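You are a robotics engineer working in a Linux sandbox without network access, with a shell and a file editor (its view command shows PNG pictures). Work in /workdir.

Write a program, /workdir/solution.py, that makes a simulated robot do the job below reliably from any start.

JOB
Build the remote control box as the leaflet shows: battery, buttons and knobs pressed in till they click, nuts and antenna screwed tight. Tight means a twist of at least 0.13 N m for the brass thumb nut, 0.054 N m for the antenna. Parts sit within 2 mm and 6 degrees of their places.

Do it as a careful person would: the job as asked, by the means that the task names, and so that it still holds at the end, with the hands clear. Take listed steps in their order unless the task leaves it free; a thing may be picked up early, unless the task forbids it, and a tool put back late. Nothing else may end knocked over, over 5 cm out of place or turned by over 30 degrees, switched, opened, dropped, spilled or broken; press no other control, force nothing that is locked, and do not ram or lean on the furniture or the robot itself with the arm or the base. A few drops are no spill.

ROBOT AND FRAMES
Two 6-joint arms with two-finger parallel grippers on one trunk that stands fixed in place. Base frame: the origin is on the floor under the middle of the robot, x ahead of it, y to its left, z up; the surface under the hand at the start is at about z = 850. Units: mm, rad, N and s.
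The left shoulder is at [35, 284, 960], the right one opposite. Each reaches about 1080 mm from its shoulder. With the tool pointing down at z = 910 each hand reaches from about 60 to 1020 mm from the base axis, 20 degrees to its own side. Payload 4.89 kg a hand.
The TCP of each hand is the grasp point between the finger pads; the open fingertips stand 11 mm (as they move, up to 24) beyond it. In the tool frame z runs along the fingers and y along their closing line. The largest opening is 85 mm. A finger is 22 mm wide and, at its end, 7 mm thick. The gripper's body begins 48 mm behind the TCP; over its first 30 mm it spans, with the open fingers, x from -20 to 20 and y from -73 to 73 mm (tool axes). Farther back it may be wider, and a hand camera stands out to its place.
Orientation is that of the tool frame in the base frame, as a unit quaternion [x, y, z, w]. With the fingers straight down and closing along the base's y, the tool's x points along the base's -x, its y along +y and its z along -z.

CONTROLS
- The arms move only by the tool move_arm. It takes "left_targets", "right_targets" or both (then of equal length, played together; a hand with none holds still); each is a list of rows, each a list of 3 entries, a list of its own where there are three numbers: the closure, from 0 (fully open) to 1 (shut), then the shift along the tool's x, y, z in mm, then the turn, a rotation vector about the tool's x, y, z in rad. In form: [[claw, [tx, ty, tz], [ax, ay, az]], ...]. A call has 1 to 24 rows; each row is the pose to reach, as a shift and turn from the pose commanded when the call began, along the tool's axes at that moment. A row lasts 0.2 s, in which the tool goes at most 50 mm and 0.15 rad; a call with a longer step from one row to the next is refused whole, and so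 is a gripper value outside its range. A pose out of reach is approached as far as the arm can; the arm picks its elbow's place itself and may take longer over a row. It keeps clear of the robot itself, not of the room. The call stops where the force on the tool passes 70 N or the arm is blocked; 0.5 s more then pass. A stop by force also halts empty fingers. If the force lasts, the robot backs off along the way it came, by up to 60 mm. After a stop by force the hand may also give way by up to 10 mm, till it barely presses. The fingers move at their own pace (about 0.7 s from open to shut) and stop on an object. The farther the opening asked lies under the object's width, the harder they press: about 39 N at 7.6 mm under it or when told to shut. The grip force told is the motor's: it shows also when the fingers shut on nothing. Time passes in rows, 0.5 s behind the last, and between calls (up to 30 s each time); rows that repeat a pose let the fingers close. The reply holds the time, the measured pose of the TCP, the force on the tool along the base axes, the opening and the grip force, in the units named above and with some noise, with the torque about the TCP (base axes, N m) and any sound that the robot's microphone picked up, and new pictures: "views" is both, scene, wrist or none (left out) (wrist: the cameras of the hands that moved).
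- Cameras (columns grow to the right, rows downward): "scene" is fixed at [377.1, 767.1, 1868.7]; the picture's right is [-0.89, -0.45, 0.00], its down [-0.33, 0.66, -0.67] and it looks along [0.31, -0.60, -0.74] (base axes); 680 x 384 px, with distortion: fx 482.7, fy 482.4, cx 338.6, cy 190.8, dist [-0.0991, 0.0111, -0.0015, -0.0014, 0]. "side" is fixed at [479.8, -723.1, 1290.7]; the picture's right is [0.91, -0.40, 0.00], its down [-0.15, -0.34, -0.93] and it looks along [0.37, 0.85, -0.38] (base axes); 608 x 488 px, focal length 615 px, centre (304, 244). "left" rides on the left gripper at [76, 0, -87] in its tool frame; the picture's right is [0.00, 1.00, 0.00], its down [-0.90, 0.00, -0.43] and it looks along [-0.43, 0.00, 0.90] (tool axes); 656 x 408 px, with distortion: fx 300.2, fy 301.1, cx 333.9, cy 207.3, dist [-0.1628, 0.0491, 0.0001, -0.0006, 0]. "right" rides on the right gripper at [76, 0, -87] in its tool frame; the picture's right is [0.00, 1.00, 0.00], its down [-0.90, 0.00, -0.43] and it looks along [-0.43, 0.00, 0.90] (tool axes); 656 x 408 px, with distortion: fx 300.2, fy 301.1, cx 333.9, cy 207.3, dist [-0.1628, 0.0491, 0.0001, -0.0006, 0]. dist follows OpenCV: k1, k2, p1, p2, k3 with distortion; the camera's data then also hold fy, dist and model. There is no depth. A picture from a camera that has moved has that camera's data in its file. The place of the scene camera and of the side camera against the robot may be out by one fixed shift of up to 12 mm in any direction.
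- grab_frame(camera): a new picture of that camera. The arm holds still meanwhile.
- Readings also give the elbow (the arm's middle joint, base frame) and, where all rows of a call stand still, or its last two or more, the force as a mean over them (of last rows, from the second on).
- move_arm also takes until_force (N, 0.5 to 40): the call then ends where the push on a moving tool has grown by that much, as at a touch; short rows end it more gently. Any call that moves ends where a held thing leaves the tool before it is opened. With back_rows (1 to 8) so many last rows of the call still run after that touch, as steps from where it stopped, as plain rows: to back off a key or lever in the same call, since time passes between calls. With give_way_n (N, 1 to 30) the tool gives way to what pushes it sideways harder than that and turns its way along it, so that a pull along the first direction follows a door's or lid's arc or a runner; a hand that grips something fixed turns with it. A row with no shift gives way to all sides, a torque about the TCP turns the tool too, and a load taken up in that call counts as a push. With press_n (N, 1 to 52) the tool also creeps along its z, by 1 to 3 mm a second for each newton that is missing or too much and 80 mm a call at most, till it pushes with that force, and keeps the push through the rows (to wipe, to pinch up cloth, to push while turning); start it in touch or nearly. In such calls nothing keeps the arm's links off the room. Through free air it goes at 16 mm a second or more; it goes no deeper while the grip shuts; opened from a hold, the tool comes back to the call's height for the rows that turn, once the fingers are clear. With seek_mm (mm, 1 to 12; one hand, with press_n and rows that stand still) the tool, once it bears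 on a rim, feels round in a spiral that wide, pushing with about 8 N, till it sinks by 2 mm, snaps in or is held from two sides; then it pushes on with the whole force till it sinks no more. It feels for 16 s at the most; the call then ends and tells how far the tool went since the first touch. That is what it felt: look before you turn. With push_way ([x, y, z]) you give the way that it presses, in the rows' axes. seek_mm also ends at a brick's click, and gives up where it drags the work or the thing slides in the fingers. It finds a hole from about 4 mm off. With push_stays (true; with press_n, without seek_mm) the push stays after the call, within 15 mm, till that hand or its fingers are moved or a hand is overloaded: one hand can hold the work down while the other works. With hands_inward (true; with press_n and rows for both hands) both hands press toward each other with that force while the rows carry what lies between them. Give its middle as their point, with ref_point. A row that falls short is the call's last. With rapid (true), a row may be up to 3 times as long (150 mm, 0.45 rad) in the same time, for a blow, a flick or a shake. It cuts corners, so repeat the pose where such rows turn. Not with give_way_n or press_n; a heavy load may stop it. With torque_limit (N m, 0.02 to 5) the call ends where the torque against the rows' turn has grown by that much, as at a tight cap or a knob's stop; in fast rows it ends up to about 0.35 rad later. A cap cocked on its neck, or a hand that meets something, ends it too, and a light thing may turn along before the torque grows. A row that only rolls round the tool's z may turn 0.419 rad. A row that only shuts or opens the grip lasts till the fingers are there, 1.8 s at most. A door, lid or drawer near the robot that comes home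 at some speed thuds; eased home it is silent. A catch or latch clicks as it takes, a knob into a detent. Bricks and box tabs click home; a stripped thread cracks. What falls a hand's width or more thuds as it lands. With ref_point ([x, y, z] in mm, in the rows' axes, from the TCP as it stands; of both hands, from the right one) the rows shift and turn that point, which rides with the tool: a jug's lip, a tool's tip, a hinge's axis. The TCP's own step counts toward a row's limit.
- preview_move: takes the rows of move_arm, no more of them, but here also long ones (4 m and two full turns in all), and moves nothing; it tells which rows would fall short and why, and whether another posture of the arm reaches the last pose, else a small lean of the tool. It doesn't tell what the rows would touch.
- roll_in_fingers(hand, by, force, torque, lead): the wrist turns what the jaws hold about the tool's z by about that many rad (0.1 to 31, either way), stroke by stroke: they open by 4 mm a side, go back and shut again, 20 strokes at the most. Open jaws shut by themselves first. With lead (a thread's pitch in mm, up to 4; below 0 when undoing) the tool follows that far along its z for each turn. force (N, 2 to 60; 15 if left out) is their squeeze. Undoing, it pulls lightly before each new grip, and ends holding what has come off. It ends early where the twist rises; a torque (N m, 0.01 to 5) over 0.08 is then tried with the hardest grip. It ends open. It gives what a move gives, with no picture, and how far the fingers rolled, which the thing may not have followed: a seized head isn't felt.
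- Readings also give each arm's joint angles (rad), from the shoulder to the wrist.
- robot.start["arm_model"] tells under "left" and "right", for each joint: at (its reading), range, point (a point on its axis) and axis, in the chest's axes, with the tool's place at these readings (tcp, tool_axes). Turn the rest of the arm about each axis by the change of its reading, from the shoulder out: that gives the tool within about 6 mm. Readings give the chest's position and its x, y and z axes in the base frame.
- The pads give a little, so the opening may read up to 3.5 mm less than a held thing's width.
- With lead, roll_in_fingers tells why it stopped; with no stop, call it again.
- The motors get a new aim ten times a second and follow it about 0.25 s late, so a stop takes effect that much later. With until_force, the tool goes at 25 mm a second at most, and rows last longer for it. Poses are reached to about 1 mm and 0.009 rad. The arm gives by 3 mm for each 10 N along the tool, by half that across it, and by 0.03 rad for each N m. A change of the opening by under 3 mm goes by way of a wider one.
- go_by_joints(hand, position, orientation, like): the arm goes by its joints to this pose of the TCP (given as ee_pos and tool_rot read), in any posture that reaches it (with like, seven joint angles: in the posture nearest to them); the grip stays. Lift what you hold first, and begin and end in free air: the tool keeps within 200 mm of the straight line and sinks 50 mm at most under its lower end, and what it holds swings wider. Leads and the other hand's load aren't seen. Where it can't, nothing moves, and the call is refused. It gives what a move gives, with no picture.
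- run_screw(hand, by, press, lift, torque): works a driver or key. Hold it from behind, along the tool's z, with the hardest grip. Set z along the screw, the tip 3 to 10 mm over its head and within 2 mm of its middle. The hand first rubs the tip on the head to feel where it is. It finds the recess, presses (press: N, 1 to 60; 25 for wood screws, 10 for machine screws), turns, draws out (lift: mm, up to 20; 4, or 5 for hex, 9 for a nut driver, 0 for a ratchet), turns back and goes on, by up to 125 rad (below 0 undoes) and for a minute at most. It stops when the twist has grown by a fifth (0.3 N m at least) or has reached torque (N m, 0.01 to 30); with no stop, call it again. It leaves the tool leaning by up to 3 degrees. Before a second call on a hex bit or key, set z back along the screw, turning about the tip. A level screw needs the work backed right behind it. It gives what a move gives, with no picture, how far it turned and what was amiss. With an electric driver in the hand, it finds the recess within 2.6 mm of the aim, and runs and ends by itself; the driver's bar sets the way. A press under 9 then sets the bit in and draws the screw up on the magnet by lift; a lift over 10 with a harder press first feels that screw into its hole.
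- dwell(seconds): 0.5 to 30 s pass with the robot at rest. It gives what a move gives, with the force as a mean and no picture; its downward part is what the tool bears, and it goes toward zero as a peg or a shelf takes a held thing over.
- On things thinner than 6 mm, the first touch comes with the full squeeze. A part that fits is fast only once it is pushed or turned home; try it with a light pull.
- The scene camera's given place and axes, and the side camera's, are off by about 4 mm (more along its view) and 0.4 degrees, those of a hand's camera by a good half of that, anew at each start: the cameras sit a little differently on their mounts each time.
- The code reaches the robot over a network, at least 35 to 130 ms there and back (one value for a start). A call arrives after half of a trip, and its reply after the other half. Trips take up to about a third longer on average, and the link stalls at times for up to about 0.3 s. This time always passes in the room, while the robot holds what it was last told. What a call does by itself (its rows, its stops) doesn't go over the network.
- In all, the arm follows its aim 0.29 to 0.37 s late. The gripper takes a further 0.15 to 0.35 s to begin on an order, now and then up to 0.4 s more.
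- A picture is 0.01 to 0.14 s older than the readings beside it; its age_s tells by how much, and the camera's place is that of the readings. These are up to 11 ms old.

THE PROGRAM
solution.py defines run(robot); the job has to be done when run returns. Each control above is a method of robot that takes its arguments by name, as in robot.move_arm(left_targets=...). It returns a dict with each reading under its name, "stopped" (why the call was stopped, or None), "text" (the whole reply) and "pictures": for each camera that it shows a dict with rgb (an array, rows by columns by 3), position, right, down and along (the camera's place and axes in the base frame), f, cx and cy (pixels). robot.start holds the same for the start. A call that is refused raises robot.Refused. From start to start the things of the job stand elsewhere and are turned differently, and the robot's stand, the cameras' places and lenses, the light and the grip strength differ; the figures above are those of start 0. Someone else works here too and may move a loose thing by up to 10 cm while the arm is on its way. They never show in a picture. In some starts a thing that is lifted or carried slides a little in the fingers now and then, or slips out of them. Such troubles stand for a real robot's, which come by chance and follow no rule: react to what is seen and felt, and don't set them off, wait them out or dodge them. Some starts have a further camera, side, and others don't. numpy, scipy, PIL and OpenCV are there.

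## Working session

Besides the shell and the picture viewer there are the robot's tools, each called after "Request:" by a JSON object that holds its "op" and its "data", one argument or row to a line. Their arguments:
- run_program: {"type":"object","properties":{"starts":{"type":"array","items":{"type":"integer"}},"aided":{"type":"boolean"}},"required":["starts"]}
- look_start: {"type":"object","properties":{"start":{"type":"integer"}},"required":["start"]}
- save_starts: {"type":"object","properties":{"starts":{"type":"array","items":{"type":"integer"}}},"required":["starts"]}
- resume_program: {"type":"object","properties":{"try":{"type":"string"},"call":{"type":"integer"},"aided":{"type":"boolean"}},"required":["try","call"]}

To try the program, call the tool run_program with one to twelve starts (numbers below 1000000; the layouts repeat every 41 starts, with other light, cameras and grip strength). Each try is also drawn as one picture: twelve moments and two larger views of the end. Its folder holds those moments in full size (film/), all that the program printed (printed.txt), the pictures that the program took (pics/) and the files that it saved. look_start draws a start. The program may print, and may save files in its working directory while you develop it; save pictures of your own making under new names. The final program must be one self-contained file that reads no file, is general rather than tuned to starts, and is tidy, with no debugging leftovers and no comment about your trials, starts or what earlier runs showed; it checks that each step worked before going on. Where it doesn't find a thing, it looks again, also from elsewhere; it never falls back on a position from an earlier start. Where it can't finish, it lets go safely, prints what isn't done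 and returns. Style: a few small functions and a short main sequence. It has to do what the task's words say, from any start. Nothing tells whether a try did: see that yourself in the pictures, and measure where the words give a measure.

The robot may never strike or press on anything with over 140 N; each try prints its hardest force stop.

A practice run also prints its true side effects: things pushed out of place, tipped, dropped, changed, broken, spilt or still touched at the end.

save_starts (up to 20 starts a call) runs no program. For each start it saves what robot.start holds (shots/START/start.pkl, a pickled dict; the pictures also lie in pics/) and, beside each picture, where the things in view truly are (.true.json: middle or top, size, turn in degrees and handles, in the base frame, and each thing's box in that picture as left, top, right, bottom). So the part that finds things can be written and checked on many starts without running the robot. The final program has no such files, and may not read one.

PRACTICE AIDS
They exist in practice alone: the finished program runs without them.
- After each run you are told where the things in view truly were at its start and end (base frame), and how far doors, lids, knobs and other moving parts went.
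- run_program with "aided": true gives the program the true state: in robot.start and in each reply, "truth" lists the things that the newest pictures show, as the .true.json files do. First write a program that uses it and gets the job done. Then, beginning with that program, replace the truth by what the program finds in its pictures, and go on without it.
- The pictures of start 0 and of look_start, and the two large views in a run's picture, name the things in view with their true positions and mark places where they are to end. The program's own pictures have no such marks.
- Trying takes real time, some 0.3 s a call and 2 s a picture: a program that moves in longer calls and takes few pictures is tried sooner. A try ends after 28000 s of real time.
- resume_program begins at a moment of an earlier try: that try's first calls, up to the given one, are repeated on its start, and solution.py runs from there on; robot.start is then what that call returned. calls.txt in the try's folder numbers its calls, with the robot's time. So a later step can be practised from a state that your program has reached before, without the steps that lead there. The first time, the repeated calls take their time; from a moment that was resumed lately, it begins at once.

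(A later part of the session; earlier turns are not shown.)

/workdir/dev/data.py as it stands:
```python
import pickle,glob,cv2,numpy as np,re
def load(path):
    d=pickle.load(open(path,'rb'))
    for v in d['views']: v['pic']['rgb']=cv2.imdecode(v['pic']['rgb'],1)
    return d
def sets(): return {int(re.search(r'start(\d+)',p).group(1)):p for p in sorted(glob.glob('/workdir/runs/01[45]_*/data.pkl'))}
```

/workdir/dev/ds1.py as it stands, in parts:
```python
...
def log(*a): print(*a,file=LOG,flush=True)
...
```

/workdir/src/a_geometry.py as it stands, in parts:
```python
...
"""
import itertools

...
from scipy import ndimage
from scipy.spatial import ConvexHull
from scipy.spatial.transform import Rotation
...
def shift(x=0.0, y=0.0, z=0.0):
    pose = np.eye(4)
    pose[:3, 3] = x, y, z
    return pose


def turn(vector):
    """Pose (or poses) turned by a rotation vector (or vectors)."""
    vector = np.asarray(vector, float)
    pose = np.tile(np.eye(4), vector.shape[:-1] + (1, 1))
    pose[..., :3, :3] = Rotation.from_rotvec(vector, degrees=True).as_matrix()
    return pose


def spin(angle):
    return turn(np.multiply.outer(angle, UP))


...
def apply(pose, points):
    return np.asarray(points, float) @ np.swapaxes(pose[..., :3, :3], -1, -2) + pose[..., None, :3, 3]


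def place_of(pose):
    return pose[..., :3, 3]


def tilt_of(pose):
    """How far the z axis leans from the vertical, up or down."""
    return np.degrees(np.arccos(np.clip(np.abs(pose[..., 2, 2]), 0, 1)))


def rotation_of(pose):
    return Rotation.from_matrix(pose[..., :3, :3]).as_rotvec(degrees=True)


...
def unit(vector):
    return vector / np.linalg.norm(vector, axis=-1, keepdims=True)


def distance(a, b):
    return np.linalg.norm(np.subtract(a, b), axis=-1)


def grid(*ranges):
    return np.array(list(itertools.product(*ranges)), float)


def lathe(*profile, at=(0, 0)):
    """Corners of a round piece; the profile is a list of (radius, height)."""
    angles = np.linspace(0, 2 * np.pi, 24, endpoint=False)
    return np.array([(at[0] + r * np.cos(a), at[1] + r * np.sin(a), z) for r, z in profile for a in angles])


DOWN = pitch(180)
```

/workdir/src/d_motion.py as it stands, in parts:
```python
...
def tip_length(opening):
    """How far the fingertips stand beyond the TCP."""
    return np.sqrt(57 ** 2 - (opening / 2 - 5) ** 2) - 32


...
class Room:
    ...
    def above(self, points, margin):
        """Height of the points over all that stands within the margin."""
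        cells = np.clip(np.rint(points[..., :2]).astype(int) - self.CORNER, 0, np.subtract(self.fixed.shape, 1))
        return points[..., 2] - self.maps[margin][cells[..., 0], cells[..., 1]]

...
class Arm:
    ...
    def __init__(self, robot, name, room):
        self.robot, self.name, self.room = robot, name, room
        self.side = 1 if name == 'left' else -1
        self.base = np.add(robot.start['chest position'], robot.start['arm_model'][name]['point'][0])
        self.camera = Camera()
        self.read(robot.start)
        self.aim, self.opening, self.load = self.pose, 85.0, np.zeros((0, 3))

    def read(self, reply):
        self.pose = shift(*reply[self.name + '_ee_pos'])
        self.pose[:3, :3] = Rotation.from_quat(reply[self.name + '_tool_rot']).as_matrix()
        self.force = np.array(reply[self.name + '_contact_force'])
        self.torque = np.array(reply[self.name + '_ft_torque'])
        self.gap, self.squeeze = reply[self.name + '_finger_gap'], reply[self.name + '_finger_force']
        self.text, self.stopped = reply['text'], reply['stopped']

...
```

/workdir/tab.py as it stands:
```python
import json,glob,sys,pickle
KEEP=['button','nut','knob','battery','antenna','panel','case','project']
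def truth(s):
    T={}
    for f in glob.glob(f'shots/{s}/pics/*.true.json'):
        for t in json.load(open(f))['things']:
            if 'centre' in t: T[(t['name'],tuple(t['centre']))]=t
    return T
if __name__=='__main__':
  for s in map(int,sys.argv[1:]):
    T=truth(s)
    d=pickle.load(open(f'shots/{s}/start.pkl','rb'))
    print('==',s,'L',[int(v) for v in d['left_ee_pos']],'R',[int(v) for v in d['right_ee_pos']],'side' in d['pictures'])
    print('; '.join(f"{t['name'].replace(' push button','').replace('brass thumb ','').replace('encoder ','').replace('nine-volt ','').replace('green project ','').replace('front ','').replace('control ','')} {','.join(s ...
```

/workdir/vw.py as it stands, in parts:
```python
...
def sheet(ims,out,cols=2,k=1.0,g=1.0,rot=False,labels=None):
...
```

View /workdir/v/s.png

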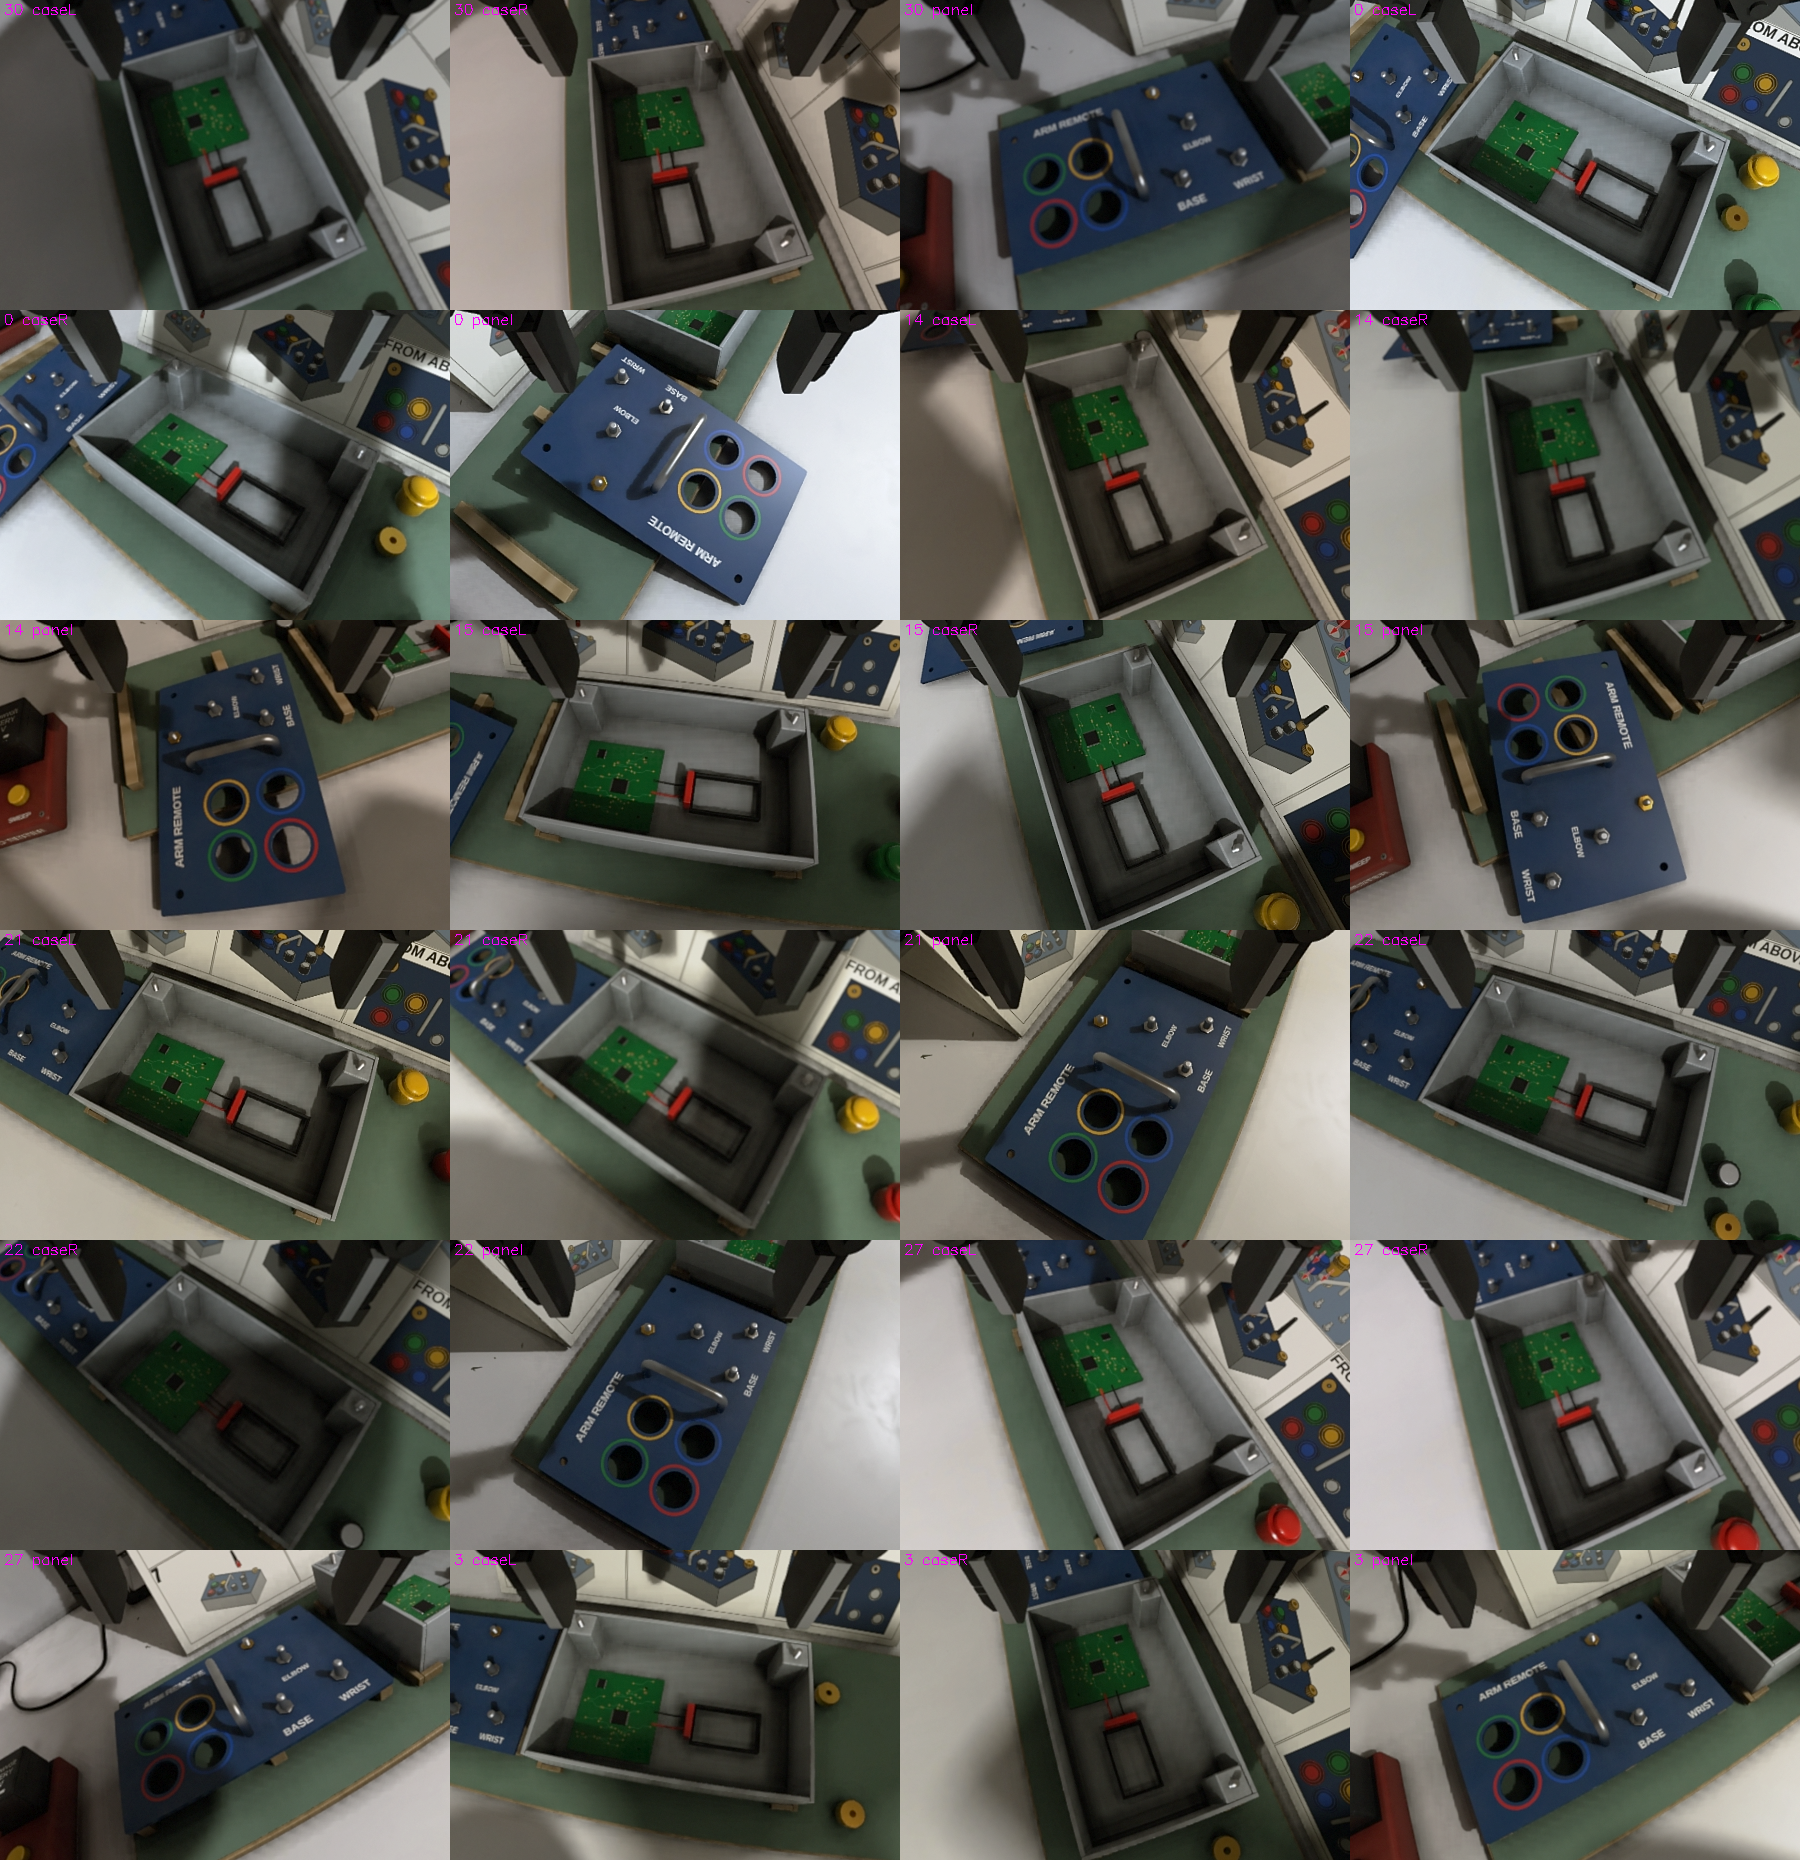

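```bash
cd /workdir && cat > src/b_shapes.py <<'E'


# ---------------------------------------------------------------- shapes
# A shape is a list of convex pieces, each with the colour that sets it off (None: no outline to look
# for). Pieces without thickness are marks on a face. A shape's origin is the middle of its foot; the
# panel's is the middle of its face, and the case's lies on the table.

RINGS = {'yellow': (-26, 6), 'blue': (-26, -32), 'green': (-62, 6), 'red': (-62, -32)}
SHAFTS = [(51, 6), (30, -32), (72, -32)]
STUDS = [(-82, 43), (82, 43)]
POST = (36, 43)


def button(colour):
    return [(colour, lathe((11, 0), (12, 1), (12, 20))), (colour, lathe((14, 20), (14, 23))),
            (colour, lathe((11, 23), (11, 26.5), (9.5, 28)))]


SHAPES = {
    **{colour + ' button': button(colour) for colour in RINGS},
    'nut': [('yellow', lathe((10, 0), (10, 12)))],
    'knob': [('dark', lathe((10, 0), (10, 16))), ('light', lathe((8, 16.1)))],
    'antenna': [('yellow', lathe((7.5, 0), (7.5, 16))), ('black', lathe((5, 16), (4, 62), (2, 65)))],
    'battery': [('red', grid([-23, -11], [-13.2, 13.2], [0, 17.5])), ('red', grid([-23, -11], [-13.2, 13.2], [17.6])),
                ('white', grid([-11, 24], [-13.2, 13.2], [0, 17.5]))],
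    'panel': [('navy', grid([-95, 95], [-58, 58], [-3, 0])),
              *[(colour, lathe((16.3, 0.1), at=at)) for colour, at in RINGS.items()],
              *[('not ' + colour, lathe((14.3, 0.1), at=at)) for colour, at in RINGS.items()],
              ('light', grid([-65, -7], [39, 45], [0.1])), ('light', grid([40, 60], [-13.5, -8.5], [0.1])),
              ('light', grid([20, 40], [-52, -46], [0.1])), ('light', grid([60, 82], [-52, -46], [0.1])),
              *[('dark', lathe((3, 0.1), at=at)) for at in STUDS],
              (None, grid([-1, 5], [-36, 26], [0, 27])), (None, lathe((6, 0), (4, 8), at=POST)),
              *[(None, lathe((7, 0), (3, 14.5), at=at)) for at in SHAFTS]],
    'case': [('green', grid([-80, -14], [-44, 26], [14, 16])), ('red', grid([7, 13], [-22, 6], [12, 28])),
             ('dark', grid([13, 67], [-24, 8], [12, 20])),
             *[piece for x, y in (([-95, 95], [-58, -55]), ([-95, 95], [55, 58]), ([-95, -92], [-58, 58]), ([92, 95], [-58, 58]))
               for piece in ((None, grid(x, y, [9, 53.9])), ('light', grid(x, y, [54])))],
             *[(None, grid([x - 10, x + 10], [y - 10, y + 12], [12, 54])) for x, y in STUDS],
             *[(None, lathe((2.5, 54), (2.5, 63), at=at)) for at in STUDS],
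             (None, grid([-92, 92], [-55, 55], [9, 12]))],
    'board': [('greenish', grid([-312, 312], [-92, 92], [0, 9]))],
}
E
cat > src/c_vision.py <<'E'


# ---------------------------------------------------------------- seeing

def strength(colour, rgb):
    """How strongly each pixel shows a colour; a clear edge steps by about 1."""
    if colour.startswith('not '):
        return -strength(colour[4:], rgb)
    r, g, b = np.moveaxis(rgb, -1, 0)
    total = r + g + b + 25
    return {'red': lambda: 5 * (r - np.maximum(g, b)) / total,
            'green': lambda: 9 * (g - np.maximum(r, b)) / total,
            'greenish': lambda: 25 * (g - (r + b) / 2) / total - 15 * np.abs(r - b) / total,
            'blue': lambda: 6 * (b - np.maximum(r, g)) / total,
            'navy': lambda: 6 * (b - r) / total,
            'yellow': lambda: 7 * (np.minimum(r, g) - b) / total,
            'light': lambda: 2.5 * np.log(total),
            'dark': lambda: -2 * np.log(total),
            'black': lambda: -np.log(total) - 20 * (g - (r + b) / 2) / total,
            'white': lambda: 2 * np.log(total)}[colour]()


class Camera:
    """What is known of how a camera sits off its given place: a shift and a turn, and their information matrix."""

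    def __init__(self):
        self.offset = np.zeros(6)
        self.information = np.diag(1 / np.repeat([2.0, 0.2], 3) ** 2)


def nudge(change):
    return shift(*change[:3]) @ turn(change[3:6])


class View:
    """A picture with its camera."""

    def __init__(self, picture, arm=None):
        self.camera = arm.camera if arm else Camera()
        self.given = shift(*picture['position'])
        self.given[:3, :3] = Rotation.from_matrix(np.column_stack([picture[k] for k in ('right', 'down', 'along')])).as_matrix()
        self.focal = np.array([picture['f'], picture.get('fy', picture['f'])])
        self.middle = np.array([picture['cx'], picture['cy']])
        self.distortion = picture.get('dist', np.zeros(5))
        rgb = cv2.GaussianBlur(picture['rgb'].astype(np.float32), (0, 0), 0.7)
        pixels = rgb[::4, ::4].reshape(-1, 3) + 1
        grey = pixels[(np.ptp(pixels, axis=1) < 0.3 * pixels.max(1)) & (pixels.max(1) < 245) & (pixels.sum(1) > np.median(pixels.sum(1)))]
        white = np.median(grey / grey.mean(1, keepdims=True), axis=0) if len(grey) else np.ones(3)
        self.rgb, self.maps = (rgb / white).astype(np.float32), {}
        self.free = np.zeros(rgb.shape[:2], np.uint8)
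        self.free[3:-3, 3:-3] = 1
        if arm:
            self.hide_hand(arm.pose, arm.gap)

    def hide_hand(self, tool, gap):
        tip, half = tip_length(gap) + 1.5, gap / 2
        for side in ([1, 1, 1], [1, -1, 1]):
            finger = np.vstack([grid([-12, 12], [half - 1, half + 10], [tip]), grid([-12, 12], [half - 1, half + 16], [tip - 40])])
            link = np.vstack([grid([-15, 15], [half - 1, half + 33], [tip - 36]), grid([-21, 21], [0, 75], [-50])])
            for piece in (finger, link):
                cv2.fillConvexPoly(self.free, cv2.convexHull(self.project(apply(tool, piece * side)).astype(np.int32)), 0)

    @property
    def pose(self):
        return self.given @ nudge(self.camera.offset)

    def project(self, points, pose=None):
        local = apply(np.linalg.inv(self.pose if pose is None else pose), points)
        x, y = np.moveaxis(local[..., :2] / np.maximum(local[..., 2:], 1), -1, 0)
        k1, k2, p1, p2, k3 = self.distortion
        r = np.minimum(x * x + y * y, 3)
        bulge = 1 + r * (k1 + r * (k2 + r * k3))
        bent = np.stack([x * bulge + 2 * p1 * x * y + p2 * (r + 2 * x * x), y * bulge + p1 * (r + 2 * y * y) + 2 * p2 * x * y], -1)
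        return bent * self.focal + self.middle

    def sees(self, pixels):
        return ndimage.map_coordinates(self.free, [pixels[..., 1], pixels[..., 0]], order=0) > 0

    def sample(self, colour, pixels):
        if colour not in self.maps:
            self.maps[colour] = strength(colour, self.rgb)
        return ndimage.map_coordinates(self.maps[colour], [pixels[..., 1], pixels[..., 0]], order=1, mode='nearest')


def is_flat(corners):
    return np.ptp(corners[:, 2]) == 0


@functools.cache
def solids(kind):
    """The solid pieces of a shape as (index, colour, bounding planes)."""
    return [(index, colour, np.unique(ConvexHull(corners).equations.round(5), axis=0))
            for index, (colour, corners) in enumerate(SHAPES[kind]) if not is_flat(corners)]


def crossing(planes, origins, ways):
    """Where lines enter and leave a convex piece; they miss it where the first is not the smaller."""
    rate = ways @ planes[:, :3].T + 1e-9
    at = -(origins @ planes[:, :3].T + planes[:, 3]) / rate
    return np.where(rate < 0, at, -np.inf).max(-1), np.where(rate > 0, at, np.inf).min(-1)


def outline(kind, pose, view):
    """Yield for each coloured piece the points of its visible outline, and points just outside these."""
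    eye = place_of(np.linalg.inv(pose) @ view.pose)
    for index, (colour, corners) in enumerate(SHAPES[kind]):
        if colour is None or (is_flat(corners) and unit(eye - corners[0])[2] < 0.2):
            continue
        local = apply(np.linalg.inv(view.pose) @ pose, corners)
        order = cv2.convexHull((local[:, :2] / local[:, 2:]).astype(np.float32), returnPoints=False).ravel()
        loop = corners[np.append(order, order[0])]
        run = np.append(0, np.cumsum(distance(loop[1:], loop[:-1])))
        count = int(np.clip(run[-1] / 2.5, 12, 90))
        at = (np.arange(count) + 0.5) * run[-1] / count
        edge = np.searchsorted(run, at) - 1
        tangents = unit(loop[edge + 1] - loop[edge])
        points = loop[edge] + tangents * (at - run[edge])[:, None]
        outside = points + 0.6 * unit(np.cross(tangents, points - eye))
        shown = np.ones(count, bool)
        for other, its_colour, planes in solids(kind):
            if other != index:
                enter, leave = crossing(planes, eye, outside - eye)
                shown &= (enter >= leave) | ((enter > 0.992) & (its_colour != colour))
        yield colour, points[shown], outside[shown]


def find_edges(kind, pose, view, reach, masked=True):
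    """Look for the shape's outline within so many pixels. Returns its points, their normals in the
    picture, the pixels where the edge was found and how clear it is there."""
    found = [np.zeros((0, 9))]
    offsets = np.arange(-reach - 1.5, reach + 1.6, 0.5)
    for colour, points, outside in outline(kind, pose, view):
        pixels, beyond = view.project(apply(pose, np.stack([points, outside])))
        normals = unit(beyond - pixels)
        profile = view.sample(colour, pixels[:, None] + normals[:, None] * offsets[:, None])
        steps = profile[:, :-6] - profile[:, 6:]
        steps = np.abs(steps) if colour == 'white' else steps
        rows, best = np.arange(len(steps)), (steps * np.exp(-(offsets[3:-3] / reach) ** 2 / 2))[:, 1:-1].argmax(1) + 1
        near = np.maximum(steps - 0.7 * steps[rows, best, None], 0) * (np.abs(np.arange(steps.shape[1]) - best[:, None]) < 4)
        offset = (near * offsets[3:-3]).sum(1) / (near.sum(1) + 1e-9)
        rows = np.column_stack([points, normals, pixels + normals * offset[:, None], np.clip(steps[rows, best], 0, 1), offset])
        found.append(rows[view.sees(pixels)] if masked else rows)
    found = np.vstack(found)
    return found[:, :3], found[:, 3:5], found[:, 5:7], found[:, 7], found[:, 8]


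def fit(kind, pose, views, freedom, reaches=(8, 5, 3, 2, 2), calibrate=False, masked=True):
    """Move a shape until its outline lies on the edges in the views. `freedom` says how far the pose may
    be off along and about its own axes. With `calibrate` the camera's offset is refined too."""
    camera, change = views[0].camera, np.zeros(12)
    prior = block_diag(np.diag(1 / np.maximum(freedom, 1e-3) ** 2), camera.information)
    size, offset = 12 if calibrate else 6, camera.offset.copy()
    for reach in reaches:
        information, pull = prior[:size, :size].copy(), -(prior @ change)[:size]
        trials = change + np.vstack([np.zeros(12), 0.01 * np.eye(12)[:size]])
        for view in views:
            points, normals, pixels, clear, miss = find_edges(kind, pose @ nudge(change), view, reach, masked)
            cameras = view.given @ nudge(offset + trials[:, 6:]) if calibrate else view.pose
            errors = ((view.project(apply(pose @ nudge(trials), points), cameras) - pixels) * normals).sum(-1)
            slopes = (errors[1:] - errors[0]) / 0.01
            weights = clear ** 2 / (1 + (3 * miss / reach) ** 2)
            information += slopes * weights @ slopes.T
            pull -= slopes * weights @ errors[0]
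        change[:size] += np.linalg.solve(information, pull)
        if calibrate:
            camera.offset = offset + change[6:]
    if calibrate:
        camera.information = np.linalg.inv(np.linalg.inv(information)[6:, 6:])
    return pose @ nudge(change)


def support(kind, pose, views, masked=True):
    """The share of the shape's outline that the views bear out."""
    clear, miss = np.hstack([find_edges(kind, pose, view, 3, masked)[3:] for view in views])
    return float((clear * np.exp(-(miss / 1.3) ** 2)).sum() / max(len(clear), 15))
E
python3 - <<'E'
import re
s=open('/workdir/src/c_vision.py').read()
s=s.replace('''def nudge(change):
    return shift(*change[:3]) @ turn(change[3:6])


''','')
open('/workdir/src/c_vision.py','w').write(s)
s=open('/workdir/src/a_geometry.py').read()
s=s.replace('''def spin(angle):''','''def nudge(change):
    """Pose (or poses) from a shift followed by a rotation vector."""
    pose = turn(np.asarray(change)[..., 3:6])
    pose[..., :3, 3] = np.asarray(change)[..., :3]
    return pose


def spin(angle):''').replace('import itertools','import functools\nimport itertools').replace('from scipy.spatial import C','from scipy.linalg import block_diag\nfrom scipy.spatial import C')
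open('/workdir/src/a_geometry.py','w').write(s)
E
cat > dev/lib.py <<'E'
import sys,glob,types,time; sys.path[:0]=['/workdir/dev','/workdir']
from data import *; from vw import sheet
for f in sorted(glob.glob('/workdir/src/*.py')): exec(compile(open(f).read(),f,'exec'))
np.set_printoptions(precision=2,suppress=True,linewidth=200)
def mkviews(d,cams=None):
    cams=cams or {'left':Camera(),'right':Camera()}; out=[]
    for v in d['views']:
        w=View(v['pic'],types.SimpleNamespace(camera=cams[v['arm']],pose=v['tool'],gap=v['opening'])); w.tag=v['tag']; w.raw=v['pic']['rgb']; w.truth=v.get('truth') or []; w.arm=v['arm']; w.tool=v['tool']; out.append(w)
    return out,cams
def draw(view,items,k=2,box=None,g=0.7,masked=True,found=False):
    im=(255*(view.raw/255.)**g).astype(np.uint8); im=cv2.resize(im,None,fx=k,fy=k,interpolation=cv2.INTER_CUBIC)
    e=cv2.Canny(cv2.resize(view.free*255,None,fx=k,fy=k),50,100)>0; im[e]=(0,255,255)
    allp=[]
    for kind,pose in items:
        P,N,X,W,M=find_edges(kind,pose,view,3,masked)
        U=view.project(apply(pose,P)); allp.append(U)
        for u,x,w,m in zip(U,X,W,M):
            q=w*np.exp(-(m/1.3)**2)
            cv2.circle(im,tuple((((x if found else u)+.5)*k*16-8).astype(int)),14,(255,int(255*q),0) if q<0.6 else (0,255,0),-1,cv2.LINE_AA,4)
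    if box:
        c=view.project(apply(items[0][1],[[0,0,8]]))[0]
        im=cv2.getRectSubPix(im,(int(box[0]*k),int(box[1]*k)),tuple(map(float,c*k)))
    return im
def tpose(t,z0):
    return shift(*t['centre'])@spin(t['yaw'])@shift(z=-z0)
E
cat > /tmp/t.py <<'E'
exec(open('/workdir/dev/lib.py').read())
ims=[]
for s in (3,22):
    d=load(sets()[s]); vs,cams=mkviews(d)
    cl=[v for v in vs if v.tag=='caseL']; pv=[v for v in vs if v.tag=='panel']
    t=time.time(); C=fit('case',d['case'],cl,[5,5,0,0,0,2],calibrate=True); print(time.time()-t,place_of(np.linalg.inv(d['case'])@C),cams['left'].offset,support('case',C,cl))
    P=fit('panel',d['case']@shift(-210,0,26),pv,[5,5,5,5,5,5],calibrate=True); print(place_of(np.linalg.inv(d['case'])@P),cams['left'].offset,support('panel',P,pv))
    if s==3: ims+=[draw(cl[1],[('case',C)],2.5,(360,300)),draw(pv[1],[('panel',P)],2.5,(360,300))]
sheet(ims,'v/s.png',2,1,1,True)
E
python3 /tmp/t.py
```

```text
0.4456162452697754 [0.67 0.23 0.  ] [ 1.21  0.98  2.74 -0.01 -0.03 -0.04] 0.7154531882537192
[-209.37    0.36   26.04] [ 1.14  1.01  2.77 -0.02 -0.   -0.03] 0.5674290671262063
0.4040567874908447 [ 0.41  0.28 -0.  ] [-0.22  0.33 -2.32  0.15 -0.16 -0.06] 0.692400934205672
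[-209.7     0.25   26.74] [-0.17  0.38 -2.31  0.16 -0.16 -0.07] 0.6139600468076821
```

View /workdir/v/s.png

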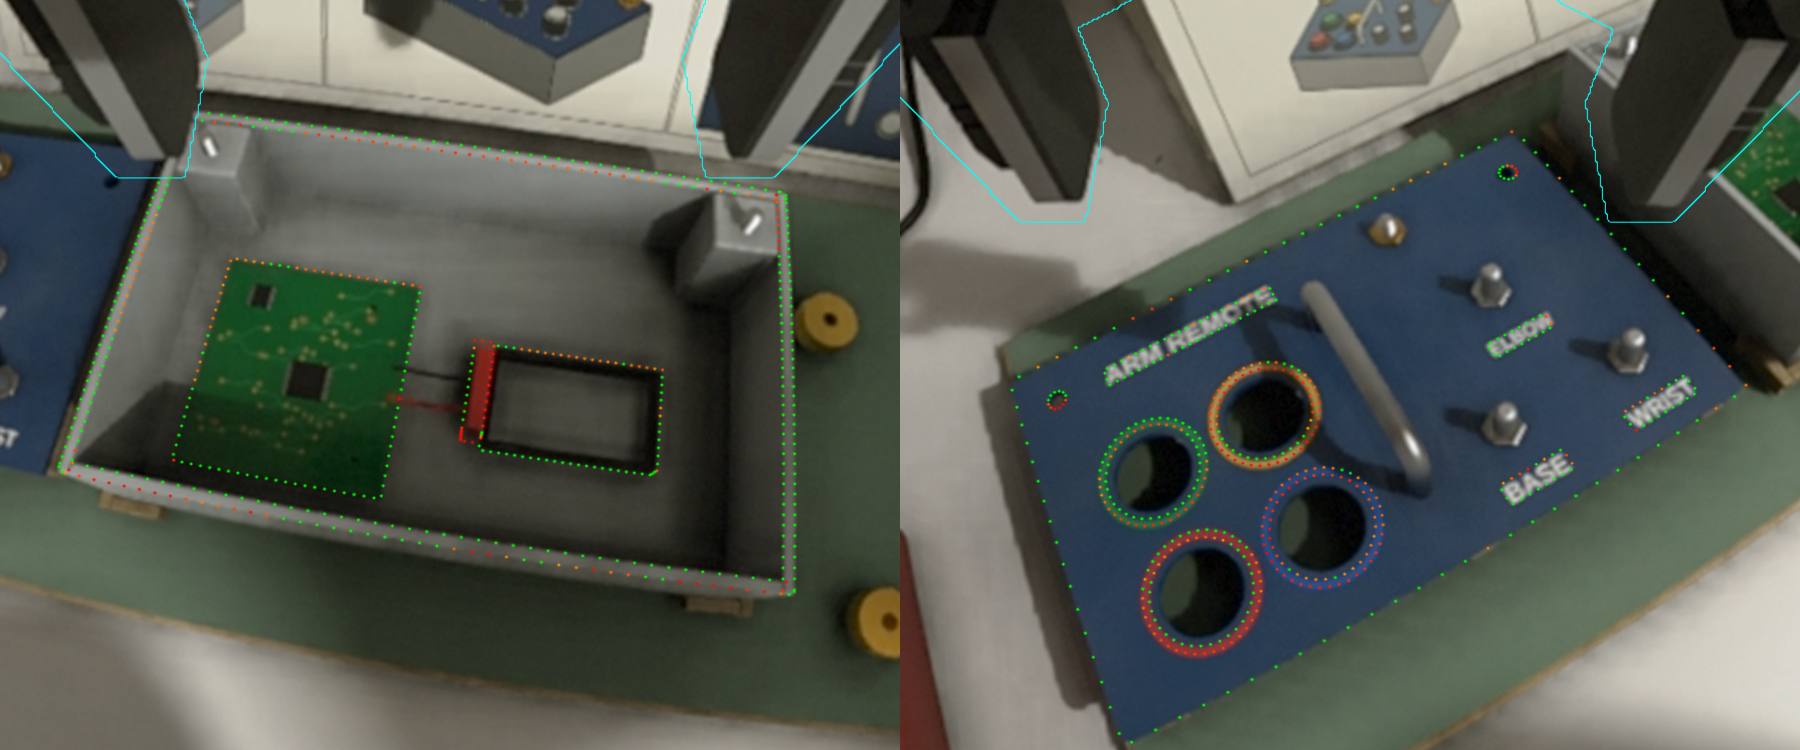

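```bash
cd /workdir && cat >> src/c_vision.py <<'E'


def search(kind, colour, views, area, yaws=(0,), hidden=(), cell=2.0):
    """Slide the shape's pieces of one colour over the views as seen from above. The area is a pose at the
    height of the shape's origin and half its sides. Returns (score, pose) of each peak, the best first."""
    centre, sides = area
    corners = np.vstack([piece for its_colour, piece in SHAPES[kind] if its_colour == colour])
    radius = distance(corners[:, :2], 0).max() + 4 * cell
    x, y = np.meshgrid(*[np.arange(-side - radius, side + radius, cell) for side in sides])
    points = apply(centre, np.stack([x, y, 0 * x + np.quantile(corners[:, 2], 0.6)], -1))
    total, count = np.zeros((2, *x.shape), np.float32)
    for view in views:
        pixels, eye = view.project(points), place_of(view.pose)
        seen = view.sees(pixels)
        for thing in hidden:
            back = np.linalg.inv(thing.pose)
            for _, _, planes in solids(thing.kind):
                enter, leave = crossing(planes, apply(back, [eye]), (points[seen] - eye) @ thing.pose[:3, :3])
                seen[seen] = (enter >= leave) | (enter > 1)
        values = view.sample(colour, pixels)
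        total += seen * (values if colour in ('light', 'dark') else np.clip(values, 0, 1))
        count += seen
    image, seen = total / np.maximum(count, 1), (count > 0).astype(np.float32)
    half, scores = int(radius / cell), []
    for yaw in yaws:
        inside = np.zeros((2 * half + 1,) * 2, np.float32)
        cv2.fillConvexPoly(inside, cv2.convexHull(np.rint(apply(spin(yaw), corners)[:, :2] / cell + half).astype(np.int32)), 1)
        around = cv2.dilate(inside, cv2.getStructuringElement(cv2.MORPH_ELLIPSE, (7, 7))) - inside
        (sum_in, seen_in), (sum_out, seen_out) = [[cv2.filter2D(layer, -1, mask / mask.sum()) for layer in (image, seen)] for mask in (inside, around)]
        scores.append((sum_in / (seen_in + 1e-3) - sum_out / (seen_out + 1e-3)) * np.minimum(1, 1.5 * np.minimum(seen_in, seen_out)))
    score, which = np.max(scores, 0) * (np.abs(x) <= sides[0]) * (np.abs(y) <= sides[1]), np.argmax(scores, 0)
    peaks = zip(*np.nonzero((score == ndimage.maximum_filter(score, 11)) & (score > 0.1)))
    return sorted([(score[p], centre @ shift(x[p], y[p]) @ spin(yaws[which[p]])) for p in peaks], key=lambda peak: -peak[0])
E
cat > /tmp/t.py <<'E'
exec(open('/workdir/dev/lib.py').read())
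from tab import truth
for s in range(0,40):
    d=pickle.load(open(f'shots/{s}/start.pkl','rb'))
    an=[t for t in truth(s).values() if t['name']=='antenna'][0]; C=shift(*an['centre'][:2],850)@spin(an['yaw'])@shift(-285,-2)
    vs=[]
    for n,p in d['pictures'].items():
        arm=None
        if n in('left','right'): arm=types.SimpleNamespace(camera=Camera(),pose=shift(*d[n+'_ee_pos'])@DOWN,gap=85)
        vs.append(View(p,arm))
    t=time.time(); r=search('board','greenish',vs,(shift(720,0,850),(400,400)),range(-177,0,3),cell=6)
    E=np.linalg.inv(C)@r[0][1]
    print(s,round(r[0][0],2),place_of(E)[:2].round(),rotation_of(E)[2].round(),round(r[1][0],2) if len(r)>1 else '',round(time.time()-t,1),end=' | ')
E
python3 /tmp/t.py
```

```text
0 0.42 [ 5. -5.] 0.0 0.37 2.2 | 1 0.43 [ 1. -1.] -0.0 0.29 2.3 | 2 0.43 [-2.  3.] -0.0 0.42 2.2 | 3 0.48 [-6. -1.] -0.0 0.3 1.5 | 4 0.43 [-0.  6.] -0.0 0.4 1.5 | 5 0.44 [-5.  3.] -0.0 0.18 1.8 | 6 0.38 [-2.  4.] -0.0 0.32 1.8 | 7 0.46 [-2.  3.] -0.0 0.28 1.9 | 8 0.44 [2. 8.] -0.0 0.39 2.2 | 9 0.44 [106.   2.] -0.0 0.44 2.2 | 10 0.44 [-1.  5.] 0.0 0.25 1.7 | 11 0.42 [-2.  5.] -0.0 0.41 2.4 | 12 0.39 [-5.  3.] -0.0 0.34 2.4 | 13 0.45 [-3.  3.] 0.0 0.39 2.0 | 14 0.48 [-5.  3.] -0.0 0.34 2.3 | 15 0.46 [-7. -0.] -0.0 0.29 2.1 | 16 0.39 [90.  3.] -0.0 0.39 2.3 | 17 0.42 [-7.  8.] -0.0 0.26 1.8 | 18 0.44 [-2.  3.] -0.0 0.24 1.5 | 19 0.39 [-0.  6.] -0.0 0.36 1.5 | 20 0.45 [-2.  6.] -0.0 0.44 2.2 | 21 0.41 [-3.  3.] 0.0 0.28 1.5 | 22 0.42 [-3. -5.] 0.0 0.25 1.5 | 23 0.38 [-0.  8.] -0.0 0.19 1.4 | 24 0.45 [19. -0.] -0.0 0.18 1.5 | 25 0.41 [-3.  3.] 0.0 0.39 1.9 | 26 0.43 [-5. -5.] -0.0 0.28 1.5 | 27 0.42 [ 0. 10.] -0.0 0.26 1.7 | 28 0.39 [19. -0.] -0.0 0.25 2.3 | 29 0.39 [-3.  5.] -0.0 0.37 1.8 | 30 0.49 [4. 2.] -0.0 0.3 1.5 | 31 0.34 [97.  3.]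 -0.0 0.34 1.5 | 32 0.43 [10. -8.] -0.0 0.39 1.5 | 33 0.44 [-3. -1.] 0.0 0.38 1.5 | 34 0.39 [ 1. -1.] -0.0 0.32 1.5 | 35 0.44 [1. 8.] -0.0 0.3 1.5 | 36 0.41 [-3.  3.] -0.0 0.25 1.4 | 37 0.45 [1. 8.] -0.0 0.29 1.4 | 38 0.42 [-4.  4.] -0.0 0.37 1.5 | 39 0.48 [3. 1.] 0.0 0.48 1.6 | 
```

```bash
cd /workdir && cat > dev/shape.py <<'E'
exec(open('/workdir/dev/lib.py').read())
def shape_fit(kind,obs,fixz=(),prior=0.3,apply_to=()):
    """obs: list of (pose, view). prints bounding-box corrections per piece"""
    keep=SHAPES[kind]; col=[i for i,(c,p) in enumerate(keep) if c]
    A={i:[] for i in col}
    for pose,view in obs:
        P,N,X,W,M=find_edges(kind,pose,view,2.5)
        eye=place_of(np.linalg.inv(pose)@view.pose)
        idx=[i for i in col if not(is_flat(keep[i][1]) and unit(eye-keep[i][1][0])[2]<0.2)]
        ids=np.concatenate([np.full(len(p),i)[view.sees(view.project(apply(pose,p)))] for i,(c,p,o) in zip(idx,outline(kind,pose,view))])
        U=view.project(apply(pose,P)); J=np.stack([((view.project(apply(pose,P+0.01*e))-U)*N).sum(1)/0.01 for e in np.eye(3)],1)
        for i in col:
            k=ids==i; c=keep[i][1]; lo,hi=c.min(0),c.max(0); u=np.where(hi>lo,(P[k]-lo)/np.maximum(hi-lo,1e-9),0.5)
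            A[i].append(np.c_[J[k]*(1-u),J[k]*u,M[k],W[k]**2/(1+M[k]**2)])
    out={}
    for i in col:
        a=np.vstack(A[i]); J,m,w=a[:,:6],a[:,6],a[:,7]
        pr=np.full(6,prior); 
        if i in fixz: pr[[2,5]]=1e9
        H=J.T*w@J+np.diag(pr); x=np.linalg.solve(H,J.T*w@m); c=keep[i][1]; lo,hi=c.min(0),c.max(0)
        nlo,nhi=lo+x[:3],hi+x[3:]
        if hi[2]==lo[2]: nlo[2]=nhi[2]=(nlo[2]+nhi[2])/2
        out[i]=(nlo,nhi)
        if i in apply_to: keep[i]=(keep[i][0],nlo+np.where(hi>lo,(c-lo)/np.maximum(hi-lo,1e-9),0.5)*(nhi-nlo))
    solids.cache_clear()
    return out
def show(kind,out):
    for i,(lo,hi) in out.items(): print(' ',i,SHAPES[kind][i][0],'lo',lo,'hi',hi,'mid',(lo+hi)[:2]/2,'half',(hi-lo)[:2]/2)
E
cat > /tmp/t.py <<'E'
exec(open('/workdir/dev/shape.py').read())
D={s:load(p) for s,p in sets().items()}
S={}
for s,d in D.items():
    vs,cams=mkviews(dict(views=d['views'][:10])); pv=[v for v in vs if v.tag=='panel']
    t0=time.time(); pk=search('panel','navy',pv[1:2],(d['case']@shift(-210,-20,25),(120,130)),range(0,180,6),cell=3)
    c=[fit('panel',pk[0][1]@spin(f),pv,[10,10,10,10,10,10],(16,12,8,5,3)) for f in (0,180)]; sc=[support('panel',p,pv) for p in c]; P=c[np.argmax(sc)]
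    t=[t for v in pv for t in v.truth if 'panel' in t['name']][0]
    print(s,np.round(sc,2),place_of(P@shift(z=7.5))-t['centre'],tilt_of(P).round(1),t['tilt'],round(time.time()-t0,1))
    S[s]=dict(vs=vs,cams=cams,P=P,C=d['case'])
for it in range(6):
    oc,op=[],[]
    for s,e in S.items():
        for c in e['cams'].values(): c.information=Camera().information
        V={t:[v for v in e['vs'] if v.tag in t.split()] for t in('caseL','caseR','panel panelfar')}
        for c in e['cams'].values(): c.offset=c.offset*0
        e['P']=fit('panel',e['P'],V['panel panelfar'],[5]*6,calibrate=True,reaches=(6,4,2,2))
        e['CL']=fit('case',e['C'],V['caseL'],[5,5,0,0,0,2],calibrate=True,reaches=(4,2,2))
        e['C']=fit('case',e['CL'],V['caseR'],[5,5,0,0,0,2],calibrate=True,reaches=(6,4,2,2))
        oc+=[(e['CL'],v) for v in V['caseL']]+[(e['C'],v) for v in V['caseR']]; op+=[(e['P'],v) for v in V['panel panelfar']]
        if it==5: print(s,place_of(np.linalg.inv(D[s]['case'])@e['C']),place_of(np.linalg.inv(e['CL'])@e['C']),place_of(np.linalg.inv(e['C'])@e['P']),e['cams']['left'].offset,e['cams']['right'].offset)
    a=shape_fit('case',oc,apply_to=range(0,11)); b=shape_fit('panel',op,fixz=range(1,15),apply_to=range(1,15))
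show('case',a); show('panel',b)
pickle.dump({s:dict(P=e['P'],C=e['C'],cams={k:(c.offset,c.information) for k,c in e['cams'].items()}) for s,e in S.items()},open('dev/poses.pkl','wb'))
E
time python3 /tmp/t.py
```

```text
30 [0.37 0.11] [-1.16  0.6  -4.2 ] 2.8 0 1.4
0 [0.44 0.08] [-0.71 -0.97 -5.32] 12.9 12 1.9
14 [0.44 0.12] [ 0.54 -2.63  2.37] 10.8 10 2.1
15 [0.07 0.18] [  6.2  -12.52   4.35] 3.3 12 1.9
21 [0.47 0.12] [-1.84  0.58 -0.48] 2.5 0 2.0
22 [0.57 0.15] [ 1.01 -0.32 -0.85] 0.6 0 1.9
27 [0.38 0.1 ] [-1.11 -0.16  0.79] 0.7 0 2.1
3 [0.4  0.12] [-1.77  0.16 -1.45] 2.0 0 2.2
4 [0.07 0.29] [-1.18 -3.19  1.15] 11.0 10 1.4
8 [0.52 0.12] [-0.29 -0.75  0.28] 8.2 8 1.3
30 [-0.2  -1.12  0.  ] [-0.37 -0.09  0.  ] [-209.58    0.17   28.08] [ 0.83  1.41  2.6  -0.25  0.02  0.01] [1.77 0.62 4.04 0.02 0.2  0.07]
0 [ 0.8   0.96 -0.  ] [0.33 0.29 0.  ] [-183.22  -68.97   20.58] [ 0.96  2.97 -2.05 -0.02  0.11 -0.28] [-1.19 -1.36  1.35  0.11  0.13  0.01]
14 [0.75 0.76 0.  ] [ 0.42 -0.15 -0.  ] [-222.42  -69.26   25.61] [ 0.88 -0.45  0.38  0.29  0.2   0.08] [-0.87  1.72  0.16 -0.03 -0.14 -0.06]
15 [-0.1   0.17  0.  ] [ 0.47 -0.3  -0.  ] [-217.49  -63.28   25.63] [ 1.69  1.26 -0.41  0.18  0.01 -0.09] [-1.74  1.08 -0.07  0.23  0.16  0.1 ]
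21 [0.64 0.29 0.  ] [ 0.28  0.01 -0.  ] [-211.02    0.31   28.59] [ 1.82  1.18  2.81 -0.15 -0.24  0.13] [ 0.12 -2.33 -2.36 -0.27 -0.19 -0.1 ]
22 [ 0.45 -0.24 -0.  ] [ 0.06 -0.56 -0.  ] [-210.54    1.03   24.87] [-0.3   0.77 -2.35  0.2  -0.12 -0.18] [ 0.73  1.81 -1.24  0.03 -0.1  -0.06]
27 [-0.67  1.04  0.  ] [0.04 0.52 0.  ] [-210.05   -1.45   27.16] [ 1.48 -0.13  2.47  0.17  0.13 -0.01] [ 2.44  0.82  2.66 -0.24 -0.01  0.05]
3 [ 0.6  -0.49  0.  ] [ 0.03 -0.88 -0.  ] [-210.19    0.67   29.15] [ 1.47  0.97  2.75 -0.09 -0.07 -0.15] [ 0.97 -1.32 -3.76  0.13 -0.03 -0.03]
4 [ 0.8  -0.47  0.  ] [ 0.58 -0.23 -0.  ] [-227.99  -61.96   30.91] [ 2.13  0.37  5.61  0.05  0.26 -0.02] [ 0.01  1.32 -7.55 -0.24  0.08  0.04]
8 [ 0.12 -0.82 -0.  ] [-0.68 -0.02 -0.  ] [-224.43  -74.39   20.14] [ 1.29 -1.3  -1.1  -0.16 -0.11  0.19] [ 1.89 -0.75 -1.61 -0.06 -0.05 -0.04]
  0 green lo [-79.97 -43.91  13.99] hi [-14.33  25.91  14.12] mid [-47.15  -9.  ] half [32.82 34.91]
  1 red lo [  7.68 -21.37  18.36] hi [13.85  4.78 27.32] mid [10.76 -8.29] half [ 3.08 13.07]
  2 dark lo [ 13.1  -23.63  11.53] hi [66.61  8.27 18.8 ] mid [39.85 -7.68] half [26.75 15.95]
  4 light lo [-95.13 -58.58  53.59] hi [ 95.2  -54.74  53.59] mid [  0.03 -56.66] half [95.16  1.92]
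  6 light lo [-95.01  54.42  54.37] hi [95.07 58.13 54.37] mid [ 0.03 56.27] half [95.04  1.85]
  8 light lo [-95.14 -58.27  54.24] hi [-91.35  58.17  54.24] mid [-93.25  -0.05] half [ 1.89 58.22]
  10 light lo [ 91.76 -58.18  54.59] hi [95.04 57.86 54.59] mid [93.4  -0.16] half [ 1.64 58.02]
  0 navy lo [-94.86 -58.11  -3.05] hi [95.02 57.89 -0.49] mid [ 0.08 -0.11] half [94.94 58.  ]
  1 yellow lo [-43.09 -12.5    0.1 ] hi [-8.21 22.72  0.1 ] mid [-25.65   5.11] half [17.44 17.61]
  2 blue lo [-44.05 -49.6    0.1 ] hi [ -8.05 -15.03   0.1 ] mid [-26.05 -32.32] half [18.   17.28]
  3 green lo [-78.44 -12.1    0.1 ] hi [-44.56  22.09   0.1 ] mid [-61.5    4.99] half [16.94 17.1 ]
  4 red lo [-78.27 -49.84   0.1 ] hi [-44.08 -15.67   0.1 ] mid [-61.18 -32.75] half [17.09 17.09]
  5 not yellow lo [-39.06  -8.22   0.1 ] hi [-12.33  18.45   0.1 ] mid [-25.7    5.11] half [13.36 13.33]
  6 not blue lo [-38.2  -44.89   0.1 ] hi [-12.76 -20.26   0.1 ] mid [-25.48 -32.57] half [12.72 12.31]
  7 not green lo [-75.49  -8.81   0.1 ] hi [-47.51  18.75   0.1 ] mid [-61.5    4.97] half [13.99 13.78]
  8 not red lo [-75.15 -46.54   0.1 ] hi [-47.36 -19.07   0.1 ] mid [-61.26 -32.8 ] half [13.89 13.73]
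  9 light lo [-64.33  38.58   0.1 ] hi [-6.76 45.07  0.1 ] mid [-35.54  41.82] half [28.78  3.25]
  10 light lo [ 40.13 -13.48   0.1 ] hi [61.85 -8.68  0.1 ] mid [ 50.99 -11.08] half [10.86  2.4 ]
  11 light lo [ 20.66 -52.52   0.1 ] hi [ 39.61 -46.99   0.1 ] mid [ 30.13 -49.76] half [9.47 2.76]
  12 light lo [ 61.13 -52.05   0.1 ] hi [ 82.14 -46.89   0.1 ] mid [ 71.64 -49.47] half [10.5   2.58]
  13 dark lo [-84.58  40.1    0.1 ] hi [-79.21  45.6    0.1 ] mid [-81.9   42.85] half [2.68 2.75]
  14 dark lo [79.15 40.41  0.1 ] hi [83.77 45.01  0.1 ] mid [81.46 42.71] half [2.31 2.3 ]
real	1m34.623s
user	1m32.477s
sys	0m2.272s
```

```bash
cd /workdir && cat > /tmp/t.py <<'E'
exec(open('/workdir/dev/shape.py').read())
D={s:load(p) for s,p in sets().items()}; PO=pickle.load(open('dev/poses.pkl','rb'))
def ortho(obs,z,xr,yr,k):
    X,Y=np.meshgrid(np.arange(xr[0]*k,xr[1]*k+1)/k,np.arange(yr[1]*k,yr[0]*k-1,-1)/k); T=0;N=0
    for pose,v in obs:
        u=v.project(apply(pose,np.stack([X,Y,0*X+z],-1))).astype(np.float32); m=v.sees(u)[...,None]
        im=np.log(cv2.remap(v.raw,u[...,0],u[...,1],cv2.INTER_CUBIC)+8.); im-=im[m[...,0]].mean() if m.any() else 0; T=T+im*m; N=N+m
    im=np.exp(T/np.maximum(N,1)*0.8); return np.clip(im/np.quantile(im,.995)*255,0,255).astype(np.uint8)
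op=[];oc=[]
for s,d in D.items():
    vs,cams=mkviews(dict(views=d['views'][:10]))
    for k in cams: cams[k].offset,cams[k].information=PO[s]['cams'][k]
    pv=[v for v in vs if v.tag=='panel']; P=fit('panel',PO[s]['P'],pv,[5]*6,(8,4,2,2,2))
    print(s,place_of(np.linalg.inv(PO[s]['C'])@P),tilt_of(P).round(2),round(support('panel',P,pv),2))
    if s in (0,21,22,3,8,14,4): op+=[(P,v) for v in pv]
    oc+=[(PO[s]['C'],v) for v in vs if v.tag=='caseR']
def ticks(im,xr,yr,k,st=10):
    im=im.copy()
    for x in range(int(np.ceil(xr[0]/st)*st),xr[1],st):
        for y in range(int(np.ceil(yr[0]/st)*st),yr[1],st): cv2.circle(im,(int((x-xr[0])*k),int((yr[1]-y)*k)),1,(255,0,255),-1)
    return im
im=ticks(ortho(op,0,(-100,100),(-62,62),8),(-100,100),(-62,62),8)
cv2.imwrite('v/s.png',im[:,:,::-1])
E
time python3 /tmp/t.py
```

```text
30 [-209.65    0.22   26.17] 0.69 0.51
0 [-182.87  -68.6    23.57] 12.24 0.62
14 [-222.35  -68.43   22.89] 9.94 0.59
15 [-217.85  -63.65   25.29] 13.07 0.54
21 [-210.52    0.     26.7 ] 0.2 0.63
22 [-210.11    0.65   26.94] 0.46 0.62
27 [-210.02   -1.34   26.31] 0.19 0.52
3 [-210.01    0.8    26.46] 0.34 0.57
4 [-228.3   -61.76   25.51] 9.75 0.48
8 [-223.73  -74.79   22.93] 9.0 0.6
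real	0m36.763s
user	0m29.846s
sys	0m5.389s
```

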